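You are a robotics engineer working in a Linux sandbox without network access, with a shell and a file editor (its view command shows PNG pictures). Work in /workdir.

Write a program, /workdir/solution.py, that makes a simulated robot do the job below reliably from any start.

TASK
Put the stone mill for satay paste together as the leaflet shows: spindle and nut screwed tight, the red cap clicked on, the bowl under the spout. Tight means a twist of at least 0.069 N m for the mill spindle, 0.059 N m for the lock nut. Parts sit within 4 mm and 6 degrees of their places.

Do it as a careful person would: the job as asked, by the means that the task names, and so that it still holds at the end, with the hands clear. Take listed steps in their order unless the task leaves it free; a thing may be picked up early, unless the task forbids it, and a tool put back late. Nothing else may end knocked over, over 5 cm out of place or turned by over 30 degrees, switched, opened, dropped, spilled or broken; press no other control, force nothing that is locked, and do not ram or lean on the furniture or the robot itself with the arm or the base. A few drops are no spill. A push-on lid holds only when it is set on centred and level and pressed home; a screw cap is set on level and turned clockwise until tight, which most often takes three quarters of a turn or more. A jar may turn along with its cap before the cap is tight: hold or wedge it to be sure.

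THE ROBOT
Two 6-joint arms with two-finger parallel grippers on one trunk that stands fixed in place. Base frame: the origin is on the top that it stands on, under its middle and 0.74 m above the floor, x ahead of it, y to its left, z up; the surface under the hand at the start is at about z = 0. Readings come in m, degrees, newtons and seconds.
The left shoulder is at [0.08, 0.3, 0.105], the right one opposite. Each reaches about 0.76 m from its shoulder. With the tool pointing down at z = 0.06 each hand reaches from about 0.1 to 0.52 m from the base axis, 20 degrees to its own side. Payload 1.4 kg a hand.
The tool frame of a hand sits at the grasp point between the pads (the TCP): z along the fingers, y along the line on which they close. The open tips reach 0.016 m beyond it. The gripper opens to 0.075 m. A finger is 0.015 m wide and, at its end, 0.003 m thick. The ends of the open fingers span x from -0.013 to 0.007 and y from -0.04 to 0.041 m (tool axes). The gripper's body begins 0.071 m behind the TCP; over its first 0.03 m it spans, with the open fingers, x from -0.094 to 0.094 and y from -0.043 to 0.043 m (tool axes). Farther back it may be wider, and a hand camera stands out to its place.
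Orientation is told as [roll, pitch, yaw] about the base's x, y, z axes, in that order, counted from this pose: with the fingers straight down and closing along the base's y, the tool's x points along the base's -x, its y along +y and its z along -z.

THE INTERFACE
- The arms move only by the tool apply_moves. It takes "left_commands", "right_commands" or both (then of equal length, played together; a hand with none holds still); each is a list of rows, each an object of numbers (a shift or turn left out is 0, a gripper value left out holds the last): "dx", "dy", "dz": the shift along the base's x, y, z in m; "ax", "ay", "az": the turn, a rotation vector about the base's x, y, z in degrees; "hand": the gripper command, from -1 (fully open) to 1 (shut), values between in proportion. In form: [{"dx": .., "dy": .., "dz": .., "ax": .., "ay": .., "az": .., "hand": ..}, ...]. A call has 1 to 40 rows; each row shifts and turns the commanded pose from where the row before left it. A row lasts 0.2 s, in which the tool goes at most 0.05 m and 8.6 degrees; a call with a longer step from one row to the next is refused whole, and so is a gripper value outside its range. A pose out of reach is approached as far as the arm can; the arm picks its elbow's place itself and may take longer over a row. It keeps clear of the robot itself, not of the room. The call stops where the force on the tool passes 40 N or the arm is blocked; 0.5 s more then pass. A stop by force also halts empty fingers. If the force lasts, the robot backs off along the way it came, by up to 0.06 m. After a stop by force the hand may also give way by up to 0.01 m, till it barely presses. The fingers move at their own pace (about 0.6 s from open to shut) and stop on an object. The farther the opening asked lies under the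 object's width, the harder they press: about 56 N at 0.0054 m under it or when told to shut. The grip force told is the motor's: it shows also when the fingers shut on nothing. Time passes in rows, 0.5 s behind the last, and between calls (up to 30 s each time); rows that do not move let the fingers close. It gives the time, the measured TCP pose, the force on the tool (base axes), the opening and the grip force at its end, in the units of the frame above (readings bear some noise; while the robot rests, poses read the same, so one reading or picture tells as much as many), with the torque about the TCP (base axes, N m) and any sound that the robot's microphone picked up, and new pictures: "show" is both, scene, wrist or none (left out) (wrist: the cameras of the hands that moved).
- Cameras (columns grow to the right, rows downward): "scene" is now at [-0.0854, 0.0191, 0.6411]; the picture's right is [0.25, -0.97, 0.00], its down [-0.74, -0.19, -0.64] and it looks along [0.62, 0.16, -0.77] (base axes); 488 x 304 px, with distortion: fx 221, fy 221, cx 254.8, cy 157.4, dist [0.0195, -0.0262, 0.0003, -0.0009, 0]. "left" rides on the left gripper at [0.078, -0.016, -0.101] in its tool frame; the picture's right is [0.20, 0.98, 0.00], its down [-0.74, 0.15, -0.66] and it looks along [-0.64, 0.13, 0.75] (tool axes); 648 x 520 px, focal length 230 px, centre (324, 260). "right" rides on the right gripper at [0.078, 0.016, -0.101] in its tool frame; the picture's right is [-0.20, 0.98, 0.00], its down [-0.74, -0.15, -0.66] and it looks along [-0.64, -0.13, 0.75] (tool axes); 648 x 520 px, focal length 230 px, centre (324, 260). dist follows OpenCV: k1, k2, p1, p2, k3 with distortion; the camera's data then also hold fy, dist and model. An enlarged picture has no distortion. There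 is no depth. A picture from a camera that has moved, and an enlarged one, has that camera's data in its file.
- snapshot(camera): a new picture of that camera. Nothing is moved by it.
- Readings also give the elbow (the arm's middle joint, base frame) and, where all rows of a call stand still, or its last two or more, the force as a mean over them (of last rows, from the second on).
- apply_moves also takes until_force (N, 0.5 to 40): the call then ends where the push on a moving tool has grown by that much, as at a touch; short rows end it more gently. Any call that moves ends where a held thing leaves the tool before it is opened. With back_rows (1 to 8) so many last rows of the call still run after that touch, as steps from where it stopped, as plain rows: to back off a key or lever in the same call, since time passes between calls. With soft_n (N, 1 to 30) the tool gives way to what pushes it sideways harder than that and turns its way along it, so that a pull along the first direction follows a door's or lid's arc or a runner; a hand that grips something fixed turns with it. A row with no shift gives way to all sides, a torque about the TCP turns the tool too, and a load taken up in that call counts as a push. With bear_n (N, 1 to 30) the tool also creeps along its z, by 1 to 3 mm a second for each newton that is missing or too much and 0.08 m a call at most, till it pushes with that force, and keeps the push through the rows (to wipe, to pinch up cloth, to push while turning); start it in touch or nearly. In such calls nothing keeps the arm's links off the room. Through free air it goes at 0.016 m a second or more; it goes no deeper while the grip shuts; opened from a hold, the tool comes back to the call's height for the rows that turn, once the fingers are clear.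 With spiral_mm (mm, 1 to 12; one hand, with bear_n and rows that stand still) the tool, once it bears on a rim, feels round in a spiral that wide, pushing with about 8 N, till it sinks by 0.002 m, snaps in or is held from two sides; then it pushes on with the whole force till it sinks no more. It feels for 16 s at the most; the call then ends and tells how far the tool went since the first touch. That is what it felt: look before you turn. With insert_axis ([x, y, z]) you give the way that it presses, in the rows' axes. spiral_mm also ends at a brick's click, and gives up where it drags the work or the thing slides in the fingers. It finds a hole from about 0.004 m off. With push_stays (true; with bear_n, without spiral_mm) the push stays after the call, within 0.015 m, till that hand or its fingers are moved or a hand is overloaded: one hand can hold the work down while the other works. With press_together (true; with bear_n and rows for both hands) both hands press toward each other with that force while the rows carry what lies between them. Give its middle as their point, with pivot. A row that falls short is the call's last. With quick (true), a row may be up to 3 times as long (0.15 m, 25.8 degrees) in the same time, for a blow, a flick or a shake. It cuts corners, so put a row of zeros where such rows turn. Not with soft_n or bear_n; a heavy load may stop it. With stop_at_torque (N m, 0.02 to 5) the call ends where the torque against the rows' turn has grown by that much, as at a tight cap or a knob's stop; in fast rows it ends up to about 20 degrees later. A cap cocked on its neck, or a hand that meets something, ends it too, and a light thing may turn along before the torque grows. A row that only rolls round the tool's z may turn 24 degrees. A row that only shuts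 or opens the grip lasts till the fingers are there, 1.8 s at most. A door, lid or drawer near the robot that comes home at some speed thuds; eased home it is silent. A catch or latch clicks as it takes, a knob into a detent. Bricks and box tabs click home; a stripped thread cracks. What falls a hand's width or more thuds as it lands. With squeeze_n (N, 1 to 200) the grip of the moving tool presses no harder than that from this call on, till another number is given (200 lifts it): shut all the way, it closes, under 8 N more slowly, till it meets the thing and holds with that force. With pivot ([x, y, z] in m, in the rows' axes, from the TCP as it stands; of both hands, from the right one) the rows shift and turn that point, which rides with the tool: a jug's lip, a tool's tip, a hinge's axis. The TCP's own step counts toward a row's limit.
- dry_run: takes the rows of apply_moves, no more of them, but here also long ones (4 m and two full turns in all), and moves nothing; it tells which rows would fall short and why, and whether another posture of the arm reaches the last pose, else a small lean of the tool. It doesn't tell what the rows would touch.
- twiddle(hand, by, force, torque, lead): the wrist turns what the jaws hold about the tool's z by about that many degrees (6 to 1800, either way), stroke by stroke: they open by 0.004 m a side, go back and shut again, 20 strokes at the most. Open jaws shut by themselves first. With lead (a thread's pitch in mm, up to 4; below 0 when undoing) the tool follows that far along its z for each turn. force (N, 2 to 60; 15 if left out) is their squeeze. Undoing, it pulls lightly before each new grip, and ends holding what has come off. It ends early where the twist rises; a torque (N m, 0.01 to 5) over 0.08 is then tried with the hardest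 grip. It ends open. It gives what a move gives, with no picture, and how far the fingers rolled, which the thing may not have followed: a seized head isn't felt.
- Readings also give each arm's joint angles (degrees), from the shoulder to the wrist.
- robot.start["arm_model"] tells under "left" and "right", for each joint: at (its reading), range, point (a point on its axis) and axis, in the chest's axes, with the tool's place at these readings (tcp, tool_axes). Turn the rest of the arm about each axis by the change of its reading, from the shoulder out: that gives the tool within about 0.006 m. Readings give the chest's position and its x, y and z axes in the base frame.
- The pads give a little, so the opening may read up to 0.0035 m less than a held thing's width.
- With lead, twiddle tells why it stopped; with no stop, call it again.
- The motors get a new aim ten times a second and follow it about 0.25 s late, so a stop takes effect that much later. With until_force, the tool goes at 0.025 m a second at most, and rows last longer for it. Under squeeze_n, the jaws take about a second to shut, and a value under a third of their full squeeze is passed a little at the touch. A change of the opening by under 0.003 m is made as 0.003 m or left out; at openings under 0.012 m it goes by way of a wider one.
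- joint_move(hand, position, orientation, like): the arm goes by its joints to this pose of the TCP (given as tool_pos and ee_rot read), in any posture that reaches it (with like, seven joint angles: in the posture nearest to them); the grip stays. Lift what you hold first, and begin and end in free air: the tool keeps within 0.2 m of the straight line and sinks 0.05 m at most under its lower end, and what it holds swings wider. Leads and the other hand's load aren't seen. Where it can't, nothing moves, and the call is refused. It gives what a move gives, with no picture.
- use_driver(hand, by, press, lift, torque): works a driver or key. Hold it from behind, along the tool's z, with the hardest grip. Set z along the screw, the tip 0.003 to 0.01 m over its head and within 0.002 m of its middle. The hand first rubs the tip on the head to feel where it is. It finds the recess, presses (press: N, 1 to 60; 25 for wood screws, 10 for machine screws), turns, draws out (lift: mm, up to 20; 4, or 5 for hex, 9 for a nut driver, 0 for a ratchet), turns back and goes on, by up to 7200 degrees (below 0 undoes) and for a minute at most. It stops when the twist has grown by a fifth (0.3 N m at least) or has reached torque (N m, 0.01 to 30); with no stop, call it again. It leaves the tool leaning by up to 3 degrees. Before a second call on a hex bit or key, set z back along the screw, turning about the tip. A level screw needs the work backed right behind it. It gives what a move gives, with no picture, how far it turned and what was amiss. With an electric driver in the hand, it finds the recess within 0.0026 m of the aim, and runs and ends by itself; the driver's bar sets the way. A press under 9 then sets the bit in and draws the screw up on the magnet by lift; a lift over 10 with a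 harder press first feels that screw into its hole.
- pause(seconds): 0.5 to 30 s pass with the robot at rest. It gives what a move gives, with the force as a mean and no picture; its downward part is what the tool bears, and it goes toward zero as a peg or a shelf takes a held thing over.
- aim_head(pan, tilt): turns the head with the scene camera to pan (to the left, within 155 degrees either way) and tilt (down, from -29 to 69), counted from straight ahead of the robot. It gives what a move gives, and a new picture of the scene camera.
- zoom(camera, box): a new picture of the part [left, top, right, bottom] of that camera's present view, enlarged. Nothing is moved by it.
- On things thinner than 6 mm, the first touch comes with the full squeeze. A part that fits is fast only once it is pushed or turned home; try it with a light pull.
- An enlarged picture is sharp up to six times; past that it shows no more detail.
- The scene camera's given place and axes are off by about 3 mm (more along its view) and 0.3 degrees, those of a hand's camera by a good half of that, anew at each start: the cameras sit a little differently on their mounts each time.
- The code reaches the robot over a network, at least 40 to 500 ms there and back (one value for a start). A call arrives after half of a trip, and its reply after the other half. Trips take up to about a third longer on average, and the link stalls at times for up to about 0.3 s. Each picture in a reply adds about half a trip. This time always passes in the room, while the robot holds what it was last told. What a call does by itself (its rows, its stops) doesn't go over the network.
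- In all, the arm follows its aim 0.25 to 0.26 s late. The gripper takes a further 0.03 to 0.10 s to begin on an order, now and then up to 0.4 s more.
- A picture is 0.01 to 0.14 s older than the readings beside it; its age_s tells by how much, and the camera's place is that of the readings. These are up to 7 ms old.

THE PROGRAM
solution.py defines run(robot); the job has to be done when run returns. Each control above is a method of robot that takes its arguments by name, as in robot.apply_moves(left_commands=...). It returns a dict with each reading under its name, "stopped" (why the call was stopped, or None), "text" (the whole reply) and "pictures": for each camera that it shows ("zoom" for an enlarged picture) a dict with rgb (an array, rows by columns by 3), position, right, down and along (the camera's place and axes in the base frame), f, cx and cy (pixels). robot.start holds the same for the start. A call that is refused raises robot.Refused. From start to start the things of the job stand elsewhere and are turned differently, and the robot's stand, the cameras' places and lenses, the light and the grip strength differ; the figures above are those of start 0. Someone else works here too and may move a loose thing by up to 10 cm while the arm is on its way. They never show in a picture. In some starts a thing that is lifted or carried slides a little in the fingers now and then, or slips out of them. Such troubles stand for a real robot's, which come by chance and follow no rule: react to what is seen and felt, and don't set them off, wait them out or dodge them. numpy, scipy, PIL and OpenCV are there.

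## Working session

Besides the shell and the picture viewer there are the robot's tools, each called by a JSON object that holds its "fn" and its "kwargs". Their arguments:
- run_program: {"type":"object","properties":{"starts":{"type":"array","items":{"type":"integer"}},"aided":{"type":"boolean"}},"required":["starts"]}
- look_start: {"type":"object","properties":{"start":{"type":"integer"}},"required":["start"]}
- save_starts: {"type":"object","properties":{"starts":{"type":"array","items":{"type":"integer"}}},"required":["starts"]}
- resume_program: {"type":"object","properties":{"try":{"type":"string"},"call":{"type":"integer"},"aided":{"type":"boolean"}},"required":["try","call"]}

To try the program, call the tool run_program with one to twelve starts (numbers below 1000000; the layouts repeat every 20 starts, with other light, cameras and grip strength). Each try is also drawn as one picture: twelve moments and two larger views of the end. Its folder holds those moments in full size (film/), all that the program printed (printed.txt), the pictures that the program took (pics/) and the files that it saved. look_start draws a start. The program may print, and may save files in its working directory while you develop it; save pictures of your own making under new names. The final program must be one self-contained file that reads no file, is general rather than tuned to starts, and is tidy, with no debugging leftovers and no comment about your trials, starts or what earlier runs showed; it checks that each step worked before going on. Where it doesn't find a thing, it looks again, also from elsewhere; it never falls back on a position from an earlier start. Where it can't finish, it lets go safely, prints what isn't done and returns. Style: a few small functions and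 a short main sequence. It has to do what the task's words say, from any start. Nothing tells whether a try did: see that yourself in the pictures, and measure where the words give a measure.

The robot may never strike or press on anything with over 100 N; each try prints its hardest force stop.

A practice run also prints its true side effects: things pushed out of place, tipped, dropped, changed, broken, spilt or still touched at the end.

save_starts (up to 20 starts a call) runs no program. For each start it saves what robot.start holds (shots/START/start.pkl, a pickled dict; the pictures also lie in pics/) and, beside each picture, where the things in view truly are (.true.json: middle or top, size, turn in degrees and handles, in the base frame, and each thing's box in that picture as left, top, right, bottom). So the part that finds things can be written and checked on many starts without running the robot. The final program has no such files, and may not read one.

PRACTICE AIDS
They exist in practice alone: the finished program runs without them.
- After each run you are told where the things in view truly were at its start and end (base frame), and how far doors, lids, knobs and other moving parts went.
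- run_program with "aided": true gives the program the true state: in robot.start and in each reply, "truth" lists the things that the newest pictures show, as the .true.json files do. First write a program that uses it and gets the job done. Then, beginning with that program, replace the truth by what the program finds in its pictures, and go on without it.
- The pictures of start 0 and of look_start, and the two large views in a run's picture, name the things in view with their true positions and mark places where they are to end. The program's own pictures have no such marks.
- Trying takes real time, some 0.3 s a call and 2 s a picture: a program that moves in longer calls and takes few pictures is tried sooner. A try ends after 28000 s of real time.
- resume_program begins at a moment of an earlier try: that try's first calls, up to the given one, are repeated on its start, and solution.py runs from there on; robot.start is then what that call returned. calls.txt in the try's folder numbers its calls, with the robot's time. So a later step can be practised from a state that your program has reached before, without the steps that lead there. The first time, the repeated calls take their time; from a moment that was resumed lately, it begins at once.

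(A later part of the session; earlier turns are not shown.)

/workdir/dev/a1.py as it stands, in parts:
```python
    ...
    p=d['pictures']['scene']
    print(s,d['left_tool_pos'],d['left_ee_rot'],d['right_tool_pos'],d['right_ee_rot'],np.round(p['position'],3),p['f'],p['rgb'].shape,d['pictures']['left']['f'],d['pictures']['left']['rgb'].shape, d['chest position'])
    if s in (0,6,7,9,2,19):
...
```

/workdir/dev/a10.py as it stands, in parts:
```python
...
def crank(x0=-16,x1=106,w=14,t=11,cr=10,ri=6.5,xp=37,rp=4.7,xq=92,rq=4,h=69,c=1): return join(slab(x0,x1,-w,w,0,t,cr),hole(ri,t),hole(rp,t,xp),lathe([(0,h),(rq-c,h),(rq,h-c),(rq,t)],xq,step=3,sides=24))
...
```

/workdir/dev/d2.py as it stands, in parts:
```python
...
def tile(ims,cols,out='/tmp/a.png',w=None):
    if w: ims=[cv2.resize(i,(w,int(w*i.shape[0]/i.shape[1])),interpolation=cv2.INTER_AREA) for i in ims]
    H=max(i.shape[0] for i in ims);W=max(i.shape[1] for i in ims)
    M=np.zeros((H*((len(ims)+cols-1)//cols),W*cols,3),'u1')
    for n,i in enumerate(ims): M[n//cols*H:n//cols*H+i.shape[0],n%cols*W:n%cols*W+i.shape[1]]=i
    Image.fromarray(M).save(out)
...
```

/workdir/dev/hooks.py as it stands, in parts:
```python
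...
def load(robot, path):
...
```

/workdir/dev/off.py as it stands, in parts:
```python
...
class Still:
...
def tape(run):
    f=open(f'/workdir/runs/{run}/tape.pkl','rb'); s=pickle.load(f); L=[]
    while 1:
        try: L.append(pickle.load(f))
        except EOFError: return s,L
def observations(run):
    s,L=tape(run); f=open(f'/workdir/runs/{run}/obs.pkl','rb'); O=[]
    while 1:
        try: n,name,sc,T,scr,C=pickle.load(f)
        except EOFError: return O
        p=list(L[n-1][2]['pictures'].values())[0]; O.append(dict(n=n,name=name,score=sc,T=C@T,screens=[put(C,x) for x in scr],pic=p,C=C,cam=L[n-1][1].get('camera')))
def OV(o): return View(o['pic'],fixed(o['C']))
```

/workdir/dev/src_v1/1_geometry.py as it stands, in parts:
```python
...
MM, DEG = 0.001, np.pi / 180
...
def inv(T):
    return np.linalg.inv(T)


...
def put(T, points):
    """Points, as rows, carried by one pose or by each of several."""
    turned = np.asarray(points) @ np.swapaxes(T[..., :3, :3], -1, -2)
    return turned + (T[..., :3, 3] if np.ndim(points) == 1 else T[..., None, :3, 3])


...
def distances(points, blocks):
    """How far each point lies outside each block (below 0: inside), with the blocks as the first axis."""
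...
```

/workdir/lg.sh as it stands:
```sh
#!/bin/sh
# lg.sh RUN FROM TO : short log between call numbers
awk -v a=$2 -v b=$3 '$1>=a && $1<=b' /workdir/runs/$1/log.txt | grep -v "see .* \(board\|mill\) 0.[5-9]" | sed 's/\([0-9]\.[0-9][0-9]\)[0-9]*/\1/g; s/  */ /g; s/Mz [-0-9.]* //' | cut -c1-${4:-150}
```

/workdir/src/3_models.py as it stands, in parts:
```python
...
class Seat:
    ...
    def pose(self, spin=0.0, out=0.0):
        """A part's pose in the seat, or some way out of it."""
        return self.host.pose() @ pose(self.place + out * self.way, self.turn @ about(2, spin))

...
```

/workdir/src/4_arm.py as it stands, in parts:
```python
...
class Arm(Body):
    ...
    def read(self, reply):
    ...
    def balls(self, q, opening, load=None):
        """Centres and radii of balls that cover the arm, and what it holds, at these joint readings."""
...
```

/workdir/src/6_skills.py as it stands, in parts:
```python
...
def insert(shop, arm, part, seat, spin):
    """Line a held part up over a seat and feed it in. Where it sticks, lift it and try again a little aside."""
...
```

```bash
cd /workdir && cat > sm.sh <<'E'
#!/bin/sh
# sm.sh RUN : events
grep "PLAN\|STUCK\|SWING\|TIGHTEN\|heard\|^[0-9]* [0-9]*s [a-z ]*: \|REVIEW\|left the tool\|blocked\|DONE" /workdir/runs/$1/log.txt | sed 's/\([0-9]\.[0-9]\)[0-9]*/\1/g; s/  */ /g; s/ mv .*\(heard\|stopped\)/ \1/; s/\[[^]]*\] seat//; s/; the comm.*//' | cut -c1-100 | tr '\n' ';'; echo
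E
chmod +x sm.sh; ./lg.sh 018_start3 402 431 | grep -v " mv .*\[.*\] p" | head -32; echo; ./sm.sh 018_start14;  echo; ./lg.sh 018_start11 240 275 130| grep -v "mv . 3 "
```

```text
403 687s see left f606 crank arm 0.61 [-0.03 0.09 0.32 0.42 0.02 0.01] 
403 687s see left f606 spindle 0.69 [ 0.03 0.12 -0.11 0. 0.03 0.02] 
404 687s see scene f1182 crank arm 0.30 [ 0. 0. 0. 0. -0. -0.] MISS
404 687s see scene f1182 spindle 0.73 [ 0. 0. 0. -0. 0. 0.] 
404 687s TRUTH crank arm [0.41, 0.03, 0.18] -87.0 1 belief [417.86 30.01 181.59] out -1.6 spin 0.1
408 694s see left f230 mill 0.00 [ 0. -0. 0. 0. -0. -0.] MISS
408 694s see left f230 board 0.00 [ 0. 0. -0. -0. 0. -0.] MISS
409 694s see left f404 mill 0.00 [ 0. -0. 0. 0. -0. -0.] MISS
409 694s see left f404 upper stone 0.63 [-1.62 1.5 2.16 0.17 0.36 0.05] 
409 694s see left f404 crank arm 0.65 [-0.79 0.52 2.53 -1.56 4.71 4.61] 
411 700s see scene f1180 upper stone 0.80 [-0.01 -0.04 -0.01 0.02 0.01 -0.03] 
411 700s see scene f1180 crank arm 0.75 [-0.04 -0.03 -0.25 -0.03 0.12 -0.26] 
411 700s TRUTH upper stone [0.41, 0.07, 0.12] -87.0 0 belief [413.3 74.94 123.56] out -0.2 spin 2.6
411 700s TRUTH crank arm [0.41, 0.02, 0.18] -84.0 7 belief [417.73 27.26 181.25] out 2.5 spin 4.4
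411 700s SAVED p4 call 411
411 700s PLAN drive peg left cost 1.4 lean 38 [-16.19 65.13 101.21 51.68 -4.21 1.41] seat
415 706s see left f700 drive peg 0.85 [ 0.44 -0.18 0.07 0.01 0.24 0.01] 
417 709s see left f700 drive peg 0.76 [-0.42 -0.35 0.09 -0. 0.06 -0.01] 
424 718s see left f700 drive peg 0.77 [-0.39 -0.17 0. 0.08 -0.01 0. ] 
426 721s mv l 1 [0. 0. 0.] {'squeeze_n': 40} p [525.6 151.9 69.8] F [0.8, -0.6, -0.6] o 14.6 37.2 
430 728s see left f700 drive peg 0.86 [ 1.16 -2.36 0.68 -2.73 -1.27 0. ] 
430 728s see left f700 crank arm 0.20 [ 0. -0. 0. -0. 0. -0.] MISS
431 728s see scene f1180 drive peg 0.74 [-0.63 0.91 -0.2 0.23 0.2 -0.01] 
431 728s see scene f1180 crank arm 0.29 [-0. 0. 0. 0. -0. -0.] MISS

28 67s PLAN spindle left cost 0.0 lean 45 ;90 171s TIGHTEN left 19 lean 70;222 508s PLAN brass ring right cost 2.0 lean 52 ;281 607s PLAN upper stone left cost 3.2 lean 60 ;353 725s SWING upper stone left 60.6 0.0;382 777s SWING upper stone left 4.4 0.0;410 825s PLAN crank arm right cost 0.5 lean 38 ;459 902s PLAN drive peg left cost 1.0 lean 52 ;554 1045s PLAN white washer left cost 1.2 lean 45 ;610 1134s PLAN lock nut right cost 1.3 lean 45 ;618 1150s lock nut: it does not lie as it did;623 1162s REVIEW lock nut [243. 188. 9.] 0 belief [242.6 188.5 9.9];624 1162s PLAN lock nut right cost 1.2 lean 45 ;642 1198s stopped in row 5 (right hand): the held thing left the tool;642 1198s lock nut: the arm was stopped on its way;647 1209s REVIEW lock nut [254. 181. 9.] 0 belief [272.4 173.6 76.9];648 1209s PLAN lock nut right cost 1.2 lean 45 ;706 1307s TIGHTEN left 17 lean 70;852 1670s PLAN crank grip right cost 0.1 lean 52 ;907 1756s PLAN red cap right cost 1.7 lean 30 ;958 1834s heard: snap;972 1857s stopped in row 3 (right hand): the arm was blocked (hand on something outside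);972 1857s red cap: it does not click;975 1866s red cap: it slipped out of the fingers;980 1876s REVIEW red cap [ 302. -140. 207.0] 2 belief [ 352.5 -112.6 175.0];981 1876s PLAN red cap left cost 0.4 lean 90 ;987 1888s red cap: it does not lie as it did;992 1900s REVIEW red cap [ 302. -140. 207.0] 2 belief [ 301.1 -138.9 207.8];993 1900s PLAN red cap left cost 0.4 lean 90 ;999 1912s red cap: it does not lie as it did;

240 464s see right f565 spindle 0.70 [-0.15 0.08 -0.16 -0.03 -0.08 0.01] 
241 472s mv r 26 [ -18.65 -346.07 180.38] p [ 402.9 -329.6 397.2] F [-0.9, -0.3, -1.2] o 24.1 0.0 
242 472s see scene f1297 spindle 0.63 [-0.01 0.06 -0.11 -0.02 0.01 0.01] 
242 472s TRUTH spindle [0.41, 0.02, 0.13] -127.0 0 belief [413.67 25.56 135.27] out 0.0 spin -90.4
242 472s SAVED p1 call 242
242 472s PLAN brass ring right cost 2.0 lean 52 [ 72.7 59.99 92.74 75.53 -24.77 18.23] seat
243 473s mv r 1 [0. 0. 0.] p [ 402.1 -330.8 397. ] F [-2.4, 1.2, -5.7] o 48.1 0.1 
244 480s mv r 28 [-132.72 510.5 -313.85] p [268.8 177. 85.6] F [-0.9, -5.7, -2.0] o 48.1 0.1 
246 480s see right f700 brass ring 0.92 [-0.85 -0.19 -0.44 -0.12 -0.07 -0.02] 
247 483s mv r 5 [ 1.01 5.16 -30.57] p [271.3 185.3 57.7] F [0.6, 0.9, 1.0] o 48.1 0.2 
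253 489s see right f700 brass ring 0.95 [ 0.11 0.61 1.57 -0.15 -0.04 0. ] 
254 491s mv r 4 [ 0.87 0.86 -17.1 ] p [270.4 183.9 45.8] F [-0.5, 0.7, 0.6] o 48.1 0.0 
257 494s see right f700 brass ring 0.76 [ 0.22 0.42 -0.33 -0.02 0. -0. ] 
259 497s mv r 1 [0. 0. 0.] {'squeeze_n': 40} p [270.2 181.2 34.8] F [-0.2, -1.3, 0.9] o 24.5 33.4 
260 499s mv r 7 [ 0.03 -0.57 50.07] p [269.7 179.3 75. ] F [0.0, -0.3, -0.9] o 24.5 34.0 
261 501s brass ring: it lies badly in the fingers
262 502s mv r 1 [ -0.36 -1.99 -10.17] p [270.5 179.3 82.4] F [-0.1, -0.4, 1.2] o 24.5 33.1 
263 503s mv r 5 [ 0.02 -0.58 50.04] p [271.1 179. 124. ] F [0.2, -0.9, -0.9] o 24.5 33.8 
264 509s mv r 24 [ -9.92 -241.36 -59.65] p [260.1 -62.4 69.3] F [-0.5, -3.2, 0.3] o 24.5 33.7 
266 509s see right f700 brass ring 0.68 [-0.05 -0.03 0.21 -0.18 -0.67 0. ] 
266 509s see right f700 board 0.00 [ 0. 0. 0. 0. -0. -0.] MISS
267 509s see scene f1295 brass ring 0.77 [-0.39 0.43 0. 0.1 0.03 -0.02] 
267 509s see scene f1295 mill 0.06 [ 0. 0. 0. -0. 0. 0.] MISS
268 512s mv r 4 [ 2.27 -4.46 -21.55] p [262.3 -66.4 48.5] F [-0.5, 1.2, 0.4] o 24.5 33.8 
271 514s see right f700 brass ring 0.68 [ 0.07 -0.08 -0.02 -0.01 -0.21 0. ] 
271 514s see right f700 board 0.00 [-0. 0. 0. -0. 0. -0.] MISS
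272 514s see scene f1295 brass ring 0.75 [-0.06 0.01 -0.05 0.04 -0. -0. ] 
272 514s see scene f1295 mill 0.08 [-0. 0. 0. 0. 0. 0.] MISS
272 514s see scene f1295 board 0.47 [ 0. 0.09 -0.06 -0.01 -0. 0.01] 
```

```bash
cd /workdir && ./lg.sh 018_start14 611 618 130 | grep -v "mv . 3 "; ./lg.sh 018_start14 638 642 170; ./lg.sh 018_start14 984 987 130;  python3 - <<'E'
import sys; sys.path.insert(0,'dev')
from off import *
s,L=tape('018_start3')
for i in range(400,500):
    for t in L[i][2].get('truth',[]):
        if t['name']=='crank arm': print(i+1,int(L[i][2].get('clock',0)),t['yaw'],end='; ')
E
```

```text
611 1136s mv r 1 [0. 0. 0.] p [ 408.3 -333.1 388.3] F [-0.7, -0.7, 0.5] o 48.7 0.0 
612 1143s mv r 29 [-159.29 507.95 -315.54] p [249. 174.1 75.2] F [0.1, -2.7, -0.9] o 48.7 0.1 
613 1143s see right f230 mill 0.00 [ 0. 0. -0. -0. -0. -0.] MISS
614 1143s see right f700 lock nut 0.82 [-0.79 0.43 1. -0.28 -0.02 -0. ] 
615 1147s mv r 5 [ -2.3 2.13 -29.72] p [246.6 177.3 47. ] F [3.0, 4.9, 0.7] o 48.7 0.0 
616 1147s see right f700 lock nut 0.85 [-0.14 -0.08 1.63 -0.2 -0.06 0.03] 
617 1150s mv r 4 [ -0.14 -0.86 -19.83] p [246.4 176.1 27.6] F [0.7, 0.0, 0.1] o 48.7 0.2 
618 1150s see right f700 lock nut 0.30 [ 0. 0. -0. -0. 0. -0.] MISS
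618 1150s lock nut: it does not lie as it did
638 1188s mv r 3 [0.52 0.91 1.4 ] p [245.8 176. 25.3] F [0.0, -0.2, -0.6] o 48.7 0.1 
639 1190s mv r 3 [0.33 0.25 0.41] p [246.4 176.3 26.3] F [-0.7, 0.2, -0.6] o 48.7 0.0 
640 1192s mv r 1 [0. 0. 0.] {'squeeze_n': 20} p [246.1 176.6 27.3] F [0.3, 0.2, -0.3] o 26.0 18.4 
641 1194s mv r 7 [ 0.41 -0.19 49.96] p [246.3 175.7 72.8] F [-0.2, 0.2, -1.5] o 26.0 18.7 
642 1198s mv r 20 [ 167.73 -210.49 155.75] p [275.1 160.9 94.5] F [0.8, 1.3, 0.7] o 0.0 23.2 stopped in row 5 (right hand): the held thing left the tool; the commanded po
642 1198s lock nut: the arm was stopped on its way
984 1885s see left f230 mill 0.00 [-0. 0. 0. 0. 0. 0.] MISS
984 1885s see left f230 board 0.00 [-0. 0. -0. -0. 0. 0.] MISS
985 1885s see left f700 red cap 0.52 [ 1.93 0.58 2.38 -0.05 3.46 0.05] 
986 1888s mv l 5 [ -3.51 -0.43 -30.6 ] p [ 304.3 -128.4 231.2] F [0.2, 0.9, -0.1] o 38.4 0.0 stops so far: 1
987 1888s see left f700 red cap 0.26 [ 0. -0. 0. -0. 0. 0.] MISS
987 1888s red cap: it does not lie as it did
401 687 -87.0; 402 0 -87.0; 403 0 -87.0; 404 0 -87.0; 405 690 -85.0; 406 691 -84.0; 407 693 -84.0; 408 0 -84.0; 409 0 -84.0; 410 699 -84.0; 411 0 -84.0; 412 701 -84.0; 413 706 -84.0; 414 0 -84.0; 415 0 -84.0; 416 709 -84.0; 417 0 -84.0; 418 710 -84.0; 419 712 -84.0; 420 713 -84.0; 421 714 -84.0; 422 716 -84.0; 423 717 -84.0; 424 0 -84.0; 425 719 -84.0; 426 720 -84.0; 427 723 -84.0; 428 728 -91.0; 429 0 -91.0; 430 0 -91.0; 431 0 -91.0; 432 732 -118.0; 433 733 -118.0; 434 735 -118.0; 435 736 -118.0; 436 737 -118.0; 437 738 -118.0; 438 740 -118.0; 439 0 -118.0; 440 0 -118.0; 441 0 -118.0; 442 743 -118.0; 443 744 -118.0; 444 745 -118.0; 445 747 -118.0; 446 748 -118.0; 447 749 -118.0; 448 751 -118.0; 449 0 -118.0; 450 0 -118.0; 451 0 -118.0; 452 754 -118.0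; 453 755 -118.0; 454 756 -118.0; 455 0 -118.0; 456 0 -118.0; 457 0 -118.0; 458 0 -118.0; 459 0 -118.0; 460 0 -118.0; 461 761 -118.0; 462 762 -118.0; 463 763 -118.0; 464 765 -118.0; 465 766 -118.0; 466 767 -118.0; 467 768 -118.0; 468 0 -118.0; 469 0 -118.0; 470 0 -118.0; 471 771 -118.0; 472 773 -118.0; 473 774 -118.0; 474 775 -118.0; 475 777 -118.0; 476 778 -118.0; 477 779 -118.0; 478 0 -118.0; 479 0 -118.0; 480 0 -118.0; 481 782 -118.0; 482 783 -118.0; 483 784 -117.0; 484 786 -116.0; 485 787 -116.0; 486 788 -115.0; 487 789 -115.0; 488 0 -115.0; 489 0 -115.0; 490 0 -114.0; 491 792 -116.0; 492 793 -116.0; 493 795 -116.0; 494 0 -116.0; 495 0 -116.0; 496 802 -116.0; 497 0 -116.0; 498 804 -116.0; 499 810 -116.0; 500 0 -116.0; 
```

```bash
cd /workdir && cat >> dev/off.py <<'E'
def state(run,tag):
    return load(Still(None),f'/workdir/runs/{run}/state_{tag}.pkl')[0]
E
cat > dev/f4.py <<'E'
from off import *
s,L=tape('018_start3'); shop=state('018_start3','p4'); arm=shop.arms[0]
for i in (427,431,432):
    arm.read(L[i][2]); c,r=arm.balls(arm.q,arm.opening)
    d=distances(put(inv(shop.crank.pose()),c),shop.crank.shape.blocks)-r
    k=np.unravel_index(d.argmin(),d.shape); print(i+1,arm.q/DEG,arm.hand.pose()[:3,3]*1e3,d.min()*1e3,k,put(inv(arm.hand.pose()),c[k[1]])*1e3, L[i][2]['left_ee_rot'])
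ims=[list(L[i][2]['pictures'].values())[0]['rgb'] for i in (428,429,430,440)]
ims=[(255*(im/255)**.7).astype('u1') for im in ims]
tile([ims[0][::-1,::-1],ims[1][::-1,::-1],ims[2],ims[3]],2)
E
python3 dev/f4.py
```

```text
428 [-30.66  51.12 156.56  -8.01 -23.16  37.43] [432.77  33.66 190.57] 15.401581181244516 (np.int64(0), np.int64(7)) [ 5.51 -8.79 14.7 ] [-5.9, -29.5, -70.6]
432 [-31.08  60.22 146.33  -2.46 -26.26  37.25] [413.    31.06 215.57] 34.292451639980015 (np.int64(1), np.int64(17)) [-12.95  -9.86   4.  ] [-5.2, -34.7, -72.4]
433 [-30.67  61.5  146.97  -2.23 -26.28  36.92] [414.19  33.6  228.49] 38.45837320751935 (np.int64(1), np.int64(1)) [-3.34 -8.79 14.7 ] [-3.7, -36.3, -72.6]
```

View /tmp/a.png

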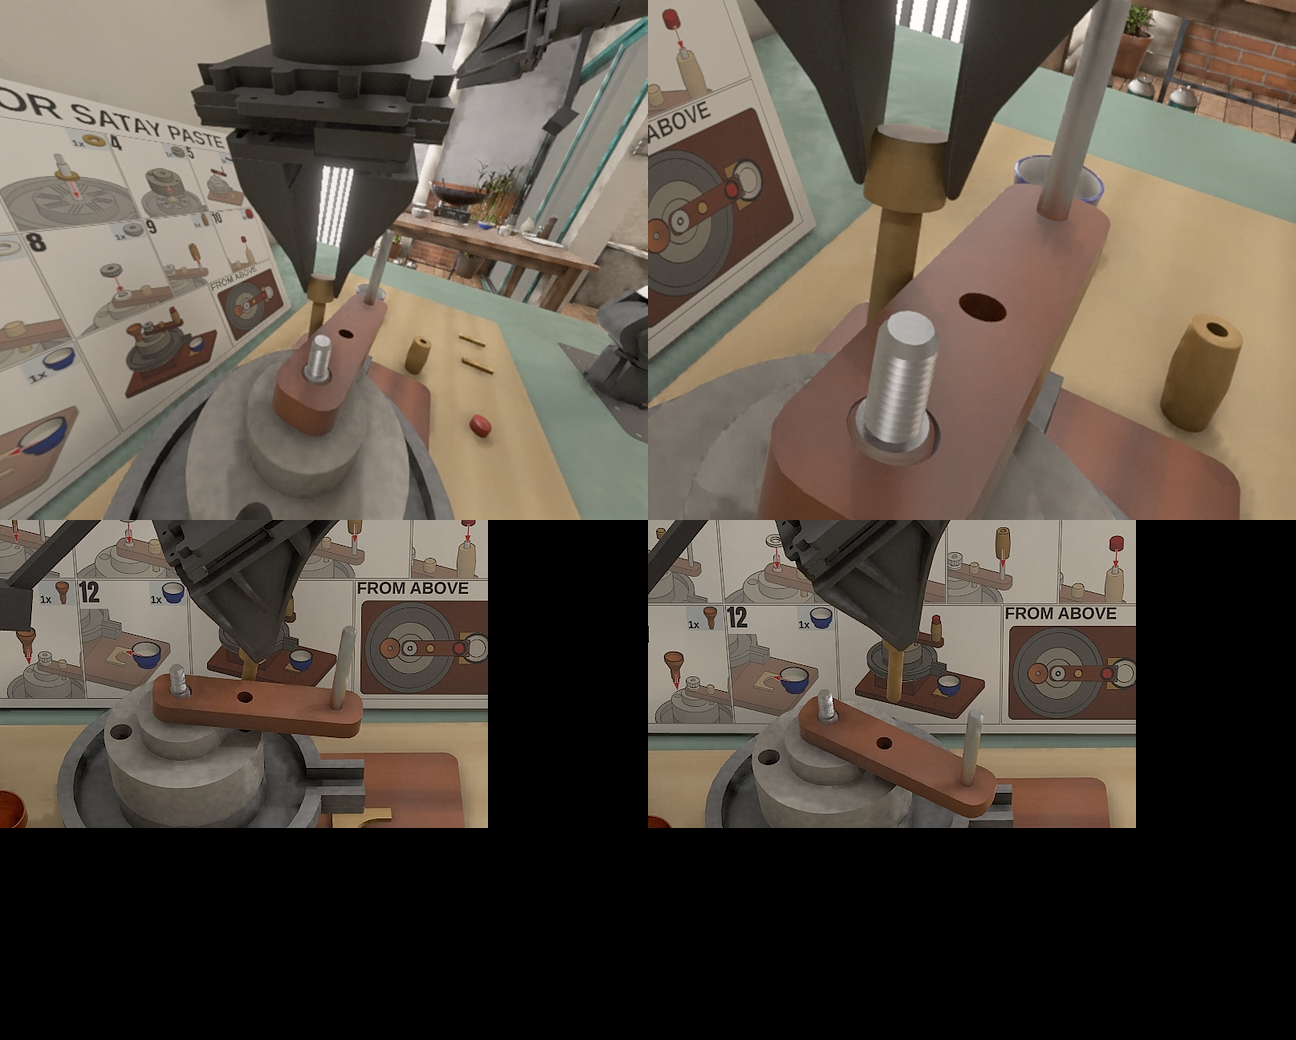

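```bash
cd /workdir && ./lg.sh 018_start16 640 711 110 | grep -v " mv \|spindle 0.[5-9]"; cat ov.py; python3 - <<'E'
from PIL import Image
fs=['018_start14/ov_0618','018_start16/ov_0656','018_start16/ov_0657','018_start16/ov_0681']
import glob
print([f[-8:-4] for f in sorted(glob.glob('/workdir/runs/018_start16/ov_06[5-8]*'))])
E
```

```text
640 966s see right f700 lock nut 0.82 [ 0.07 -0.1 -0.01 -0.02 -0.01 -0. ] 
640 966s see right f700 mill 0.00 [-0. 0. 0. -0. 0. 0.] MISS
641 966s see scene f1264 lock nut 0.75 [-0.28 0.26 0.09 0.02 0.02 -0. ] 
649 975s see right f700 lock nut 0.68 [ 0.24 -0.2 -0.05 -0.08 -0.09 -0. ] 
649 975s see right f700 mill 0.00 [-0. 0. 0. -0. 0. 0.] MISS
650 975s see scene f1264 lock nut 0.77 [-0.47 0.43 0.17 0.05 0.05 -0.01] 
650 975s see scene f1264 spindle 0.00 [0. 0. 0. 0. 0. 0.] MISS
651 977s TRUTH lock nut [0.41, 0.02, 0.18] 121.0 0 belief [413.39 25.01 190.17] out 17.9 spin -150.0
652 978s feed 16.43 -1.42 [-0.17 -0.99 0. -0.4 -0.17 -0.05]
653 979s feed 16.05 3.95 [ 1.27 -1.08 0. -0.99 -0.2 0.23]
654 980s feed 15.96 9.61 [ 1.15 -1.26 0. -1.04 -0.16 0.26]
655 982s feed 15.67 15.08 [ 0.67 -1.9 0. -0.93 -0.25 0. ]
657 982s see right f700 lock nut 0.75 [ 0.39 -0.36 -0.04 0.75 0.94 0. ] 
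657 982s see right f700 mill 0.00 [ 0. -0. 0. 0. -0. -0.] MISS
658 982s see scene f1264 lock nut 0.76 [ 0.62 -0.55 -0.22 -0.05 -0.06 0.01] 
658 982s see scene f1264 spindle 0.00 [-0. -0. 0. -0. 0. -0.] MISS
658 982s TRUTH lock nut [0.41, 0.02, 0.18] 121.0 1 belief [415.4 27.97 188.31] out 16.1 spin -150.0
658 982s STUCK lock nut 16.06
664 988s see right f700 lock nut 0.78 [-0.43 0.34 0.03 -0.08 -0.06 -0. ] 
664 988s see right f700 mill 0.00 [0. 0. 0. 0. 0. 0.] MISS
665 988s see scene f1264 lock nut 0.85 [ 0.5 -0.42 -0.19 -0.04 -0.05 0.01] 
673 997s see right f700 lock nut 0.78 [-0.44 0.31 0.09 0.07 0.13 -0. ] 
673 997s see right f700 mill 0.00 [-0. 0. 0. 0. 0. 0.] MISS
674 997s see scene f1264 lock nut 0.76 [-0.83 0.75 0.26 0.07 0.09 -0.02] 
674 997s see scene f1264 spindle 0.00 [ 0. -0. 0. 0. -0. 0.] MISS
676 1001s TRUTH lock nut [0.41, 0.02, 0.19] 122.0 0 belief [414.11 25.03 190.37] out 18.1 spin -149.5
677 1002s feed 16.97 -1.98 [ 0.76 -1.44 0. -0.77 0.06 0.21]
678 1003s feed 16.21 2.92 [-0.11 -1.46 0. -1.13 -0.18 -0.13]
679 1004s feed 15.88 8.32 [ 1.27 -1.15 0. -1.02 -0.27 0.02]
680 1006s feed 15.88 14.05 [ 0.32 -1.55 0. -1.02 -0.26 -0.08]
682 1006s see right f700 lock nut 0.77 [ 0.41 -0.37 -0.06 0.12 0.17 -0. ] 
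682 1006s see right f700 mill 0.00 [-0. 0. 0. -0. 0. -0.] MISS
683 1006s see scene f1264 lock nut 0.68 [-0.81 0.72 0.27 0.07 0.1 -0.02] 
683 1006s see scene f1264 spindle 0.00 [ 0. -0. 0. -0. 0. -0.] MISS
683 1006s TRUTH lock nut [0.41, 0.02, 0.18] 122.0 1 belief [415.38 25.17 188.62] out 16.4 spin -149.8
683 1006s STUCK lock nut 16.38
688 1011s see right f700 lock nut 0.75 [ 0.99 -0.77 -2.33 -0.84 -1.05 -0.01] 
688 1011s see right f700 mill 0.00 [ 0. -0. 0. 0. -0. 0.] MISS
689 1011s see scene f1264 lock nut 0.35 [ 0. 0. -0. 0. -0. 0.] MISS
693 1015s see right f700 lock nut 0.78 [-0.03 0.01 -0.03 0.03 -0.01 -0. ] 
693 1015s see right f700 mill 0.00 [ 0. 0. 0. -0. 0. 0.] MISS
694 1015s see scene f1264 lock nut 0.34 [ 0. 0. 0. 0. -0. 0.] MISS
701 1026s TRUTH lock nut [0.41, 0.02, 0.19] 124.0 0 belief [413.87 24.57 189.93] out 17.7 spin -149.8
702 1027s feed 15.36 -3.63 [-1.78 0.28 0. -0.16 -0.04 -0.24]
703 1028s feed 15.17 1.99 [-0.78 0.06 0. -0.68 0. 0.03]
704 1030s feed 15.06 7.60 [-0.98 0.06 0. -1.06 -0.44 0.16]
705 1031s feed 7.04 5.62 [-0.4 0.89 0. 0.23 -0.22 0.09]
706 1032s feed 6.67 12.21 [-0.38 0.69 0. -0.25 -0.47 0.09]
708 1032s see right f700 lock nut 0.74 [ 0.26 -0.26 0.11 0.46 0.6 0. ] 
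708 1032s see right f700 mill 0.00 [ 0. 0. 0. -0. -0. -0.] MISS
709 1032s see scene f1264 lock nut 0.46 [-1.25 1.12 0.59 0.1 0.17 -0.01] 
709 1032s see scene f1264 spindle 0.00 [ 0. 0. 0. 0. -0. -0.] MISS
709 1032s TRUTH lock nut [0.41, 0.02, 0.18] 124.0 0 belief [413.54 23.1 180.06] out 7.8 spin -149.8
import sys,cv2,glob,numpy as np
run=glob.glob('/workdir/runs/'+sys.argv[1])[0]; have=sorted(int(f[-8:-4]) for f in glob.glob(run+'/ov_*.jpg')); ims=[]
for n in sys.argv[3:]:
    n=min(have,key=lambda h:abs(h-int(n)-.1)); i=cv2.imread('%s/ov_%04d.jpg'%(run,n))
    if i.shape[1]<600: i=cv2.resize(i,None,fx=648/i.shape[1],fy=648/i.shape[1])
    cv2.putText(i,str(n),(3,22),0,.8,(0,255,255),2); ims.append(i)
c=int(sys.argv[2]); H=max(i.shape[0] for i in ims);W=max(i.shape[1] for i in ims)
M=np.zeros((H*((len(ims)+c-1)//c),W*c,3),'u1')
for n,i in enumerate(ims): M[n//c*H:n//c*H+i.shape[0],n%c*W:n%c*W+i.shape[1]]=i
cv2.imwrite('/tmp/a.png',M)
['0650', '0656', '0657', '0658', '0663', '0664', '0665', '0672', '0673', '0674', '0681', '0682', '0683', '0687', '0688', '0689']
```

```bash
cd /workdir && python3 ov.py 018_start16 3 649 650 657 658 664 665 && cp /tmp/a.png /tmp/b.png; python3 ov.py 018_start14 2 616 618; python3 - <<'E'
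import sys; sys.path.insert(0,'dev')
from off import *
s,L=tape('018_start16')
for i in (650,657,675,700,708):
    for t in L[i][2].get('truth',[]):
        if t['name'] in('lock nut','mill spindle'): print(i+1,t['name'],t['centre'],end='; ')
E
```

```text
651 mill spindle [0.414, 0.025, 0.135]; 651 lock nut [0.415, 0.026, 0.189]; 658 mill spindle [0.414, 0.025, 0.135]; 658 lock nut [0.416, 0.028, 0.188]; 676 mill spindle [0.414, 0.025, 0.135]; 676 lock nut [0.415, 0.026, 0.19]; 701 mill spindle [0.414, 0.025, 0.135]; 701 lock nut [0.414, 0.026, 0.19]; 709 mill spindle [0.414, 0.025, 0.135]; 709 lock nut [0.414, 0.025, 0.18]; 
```

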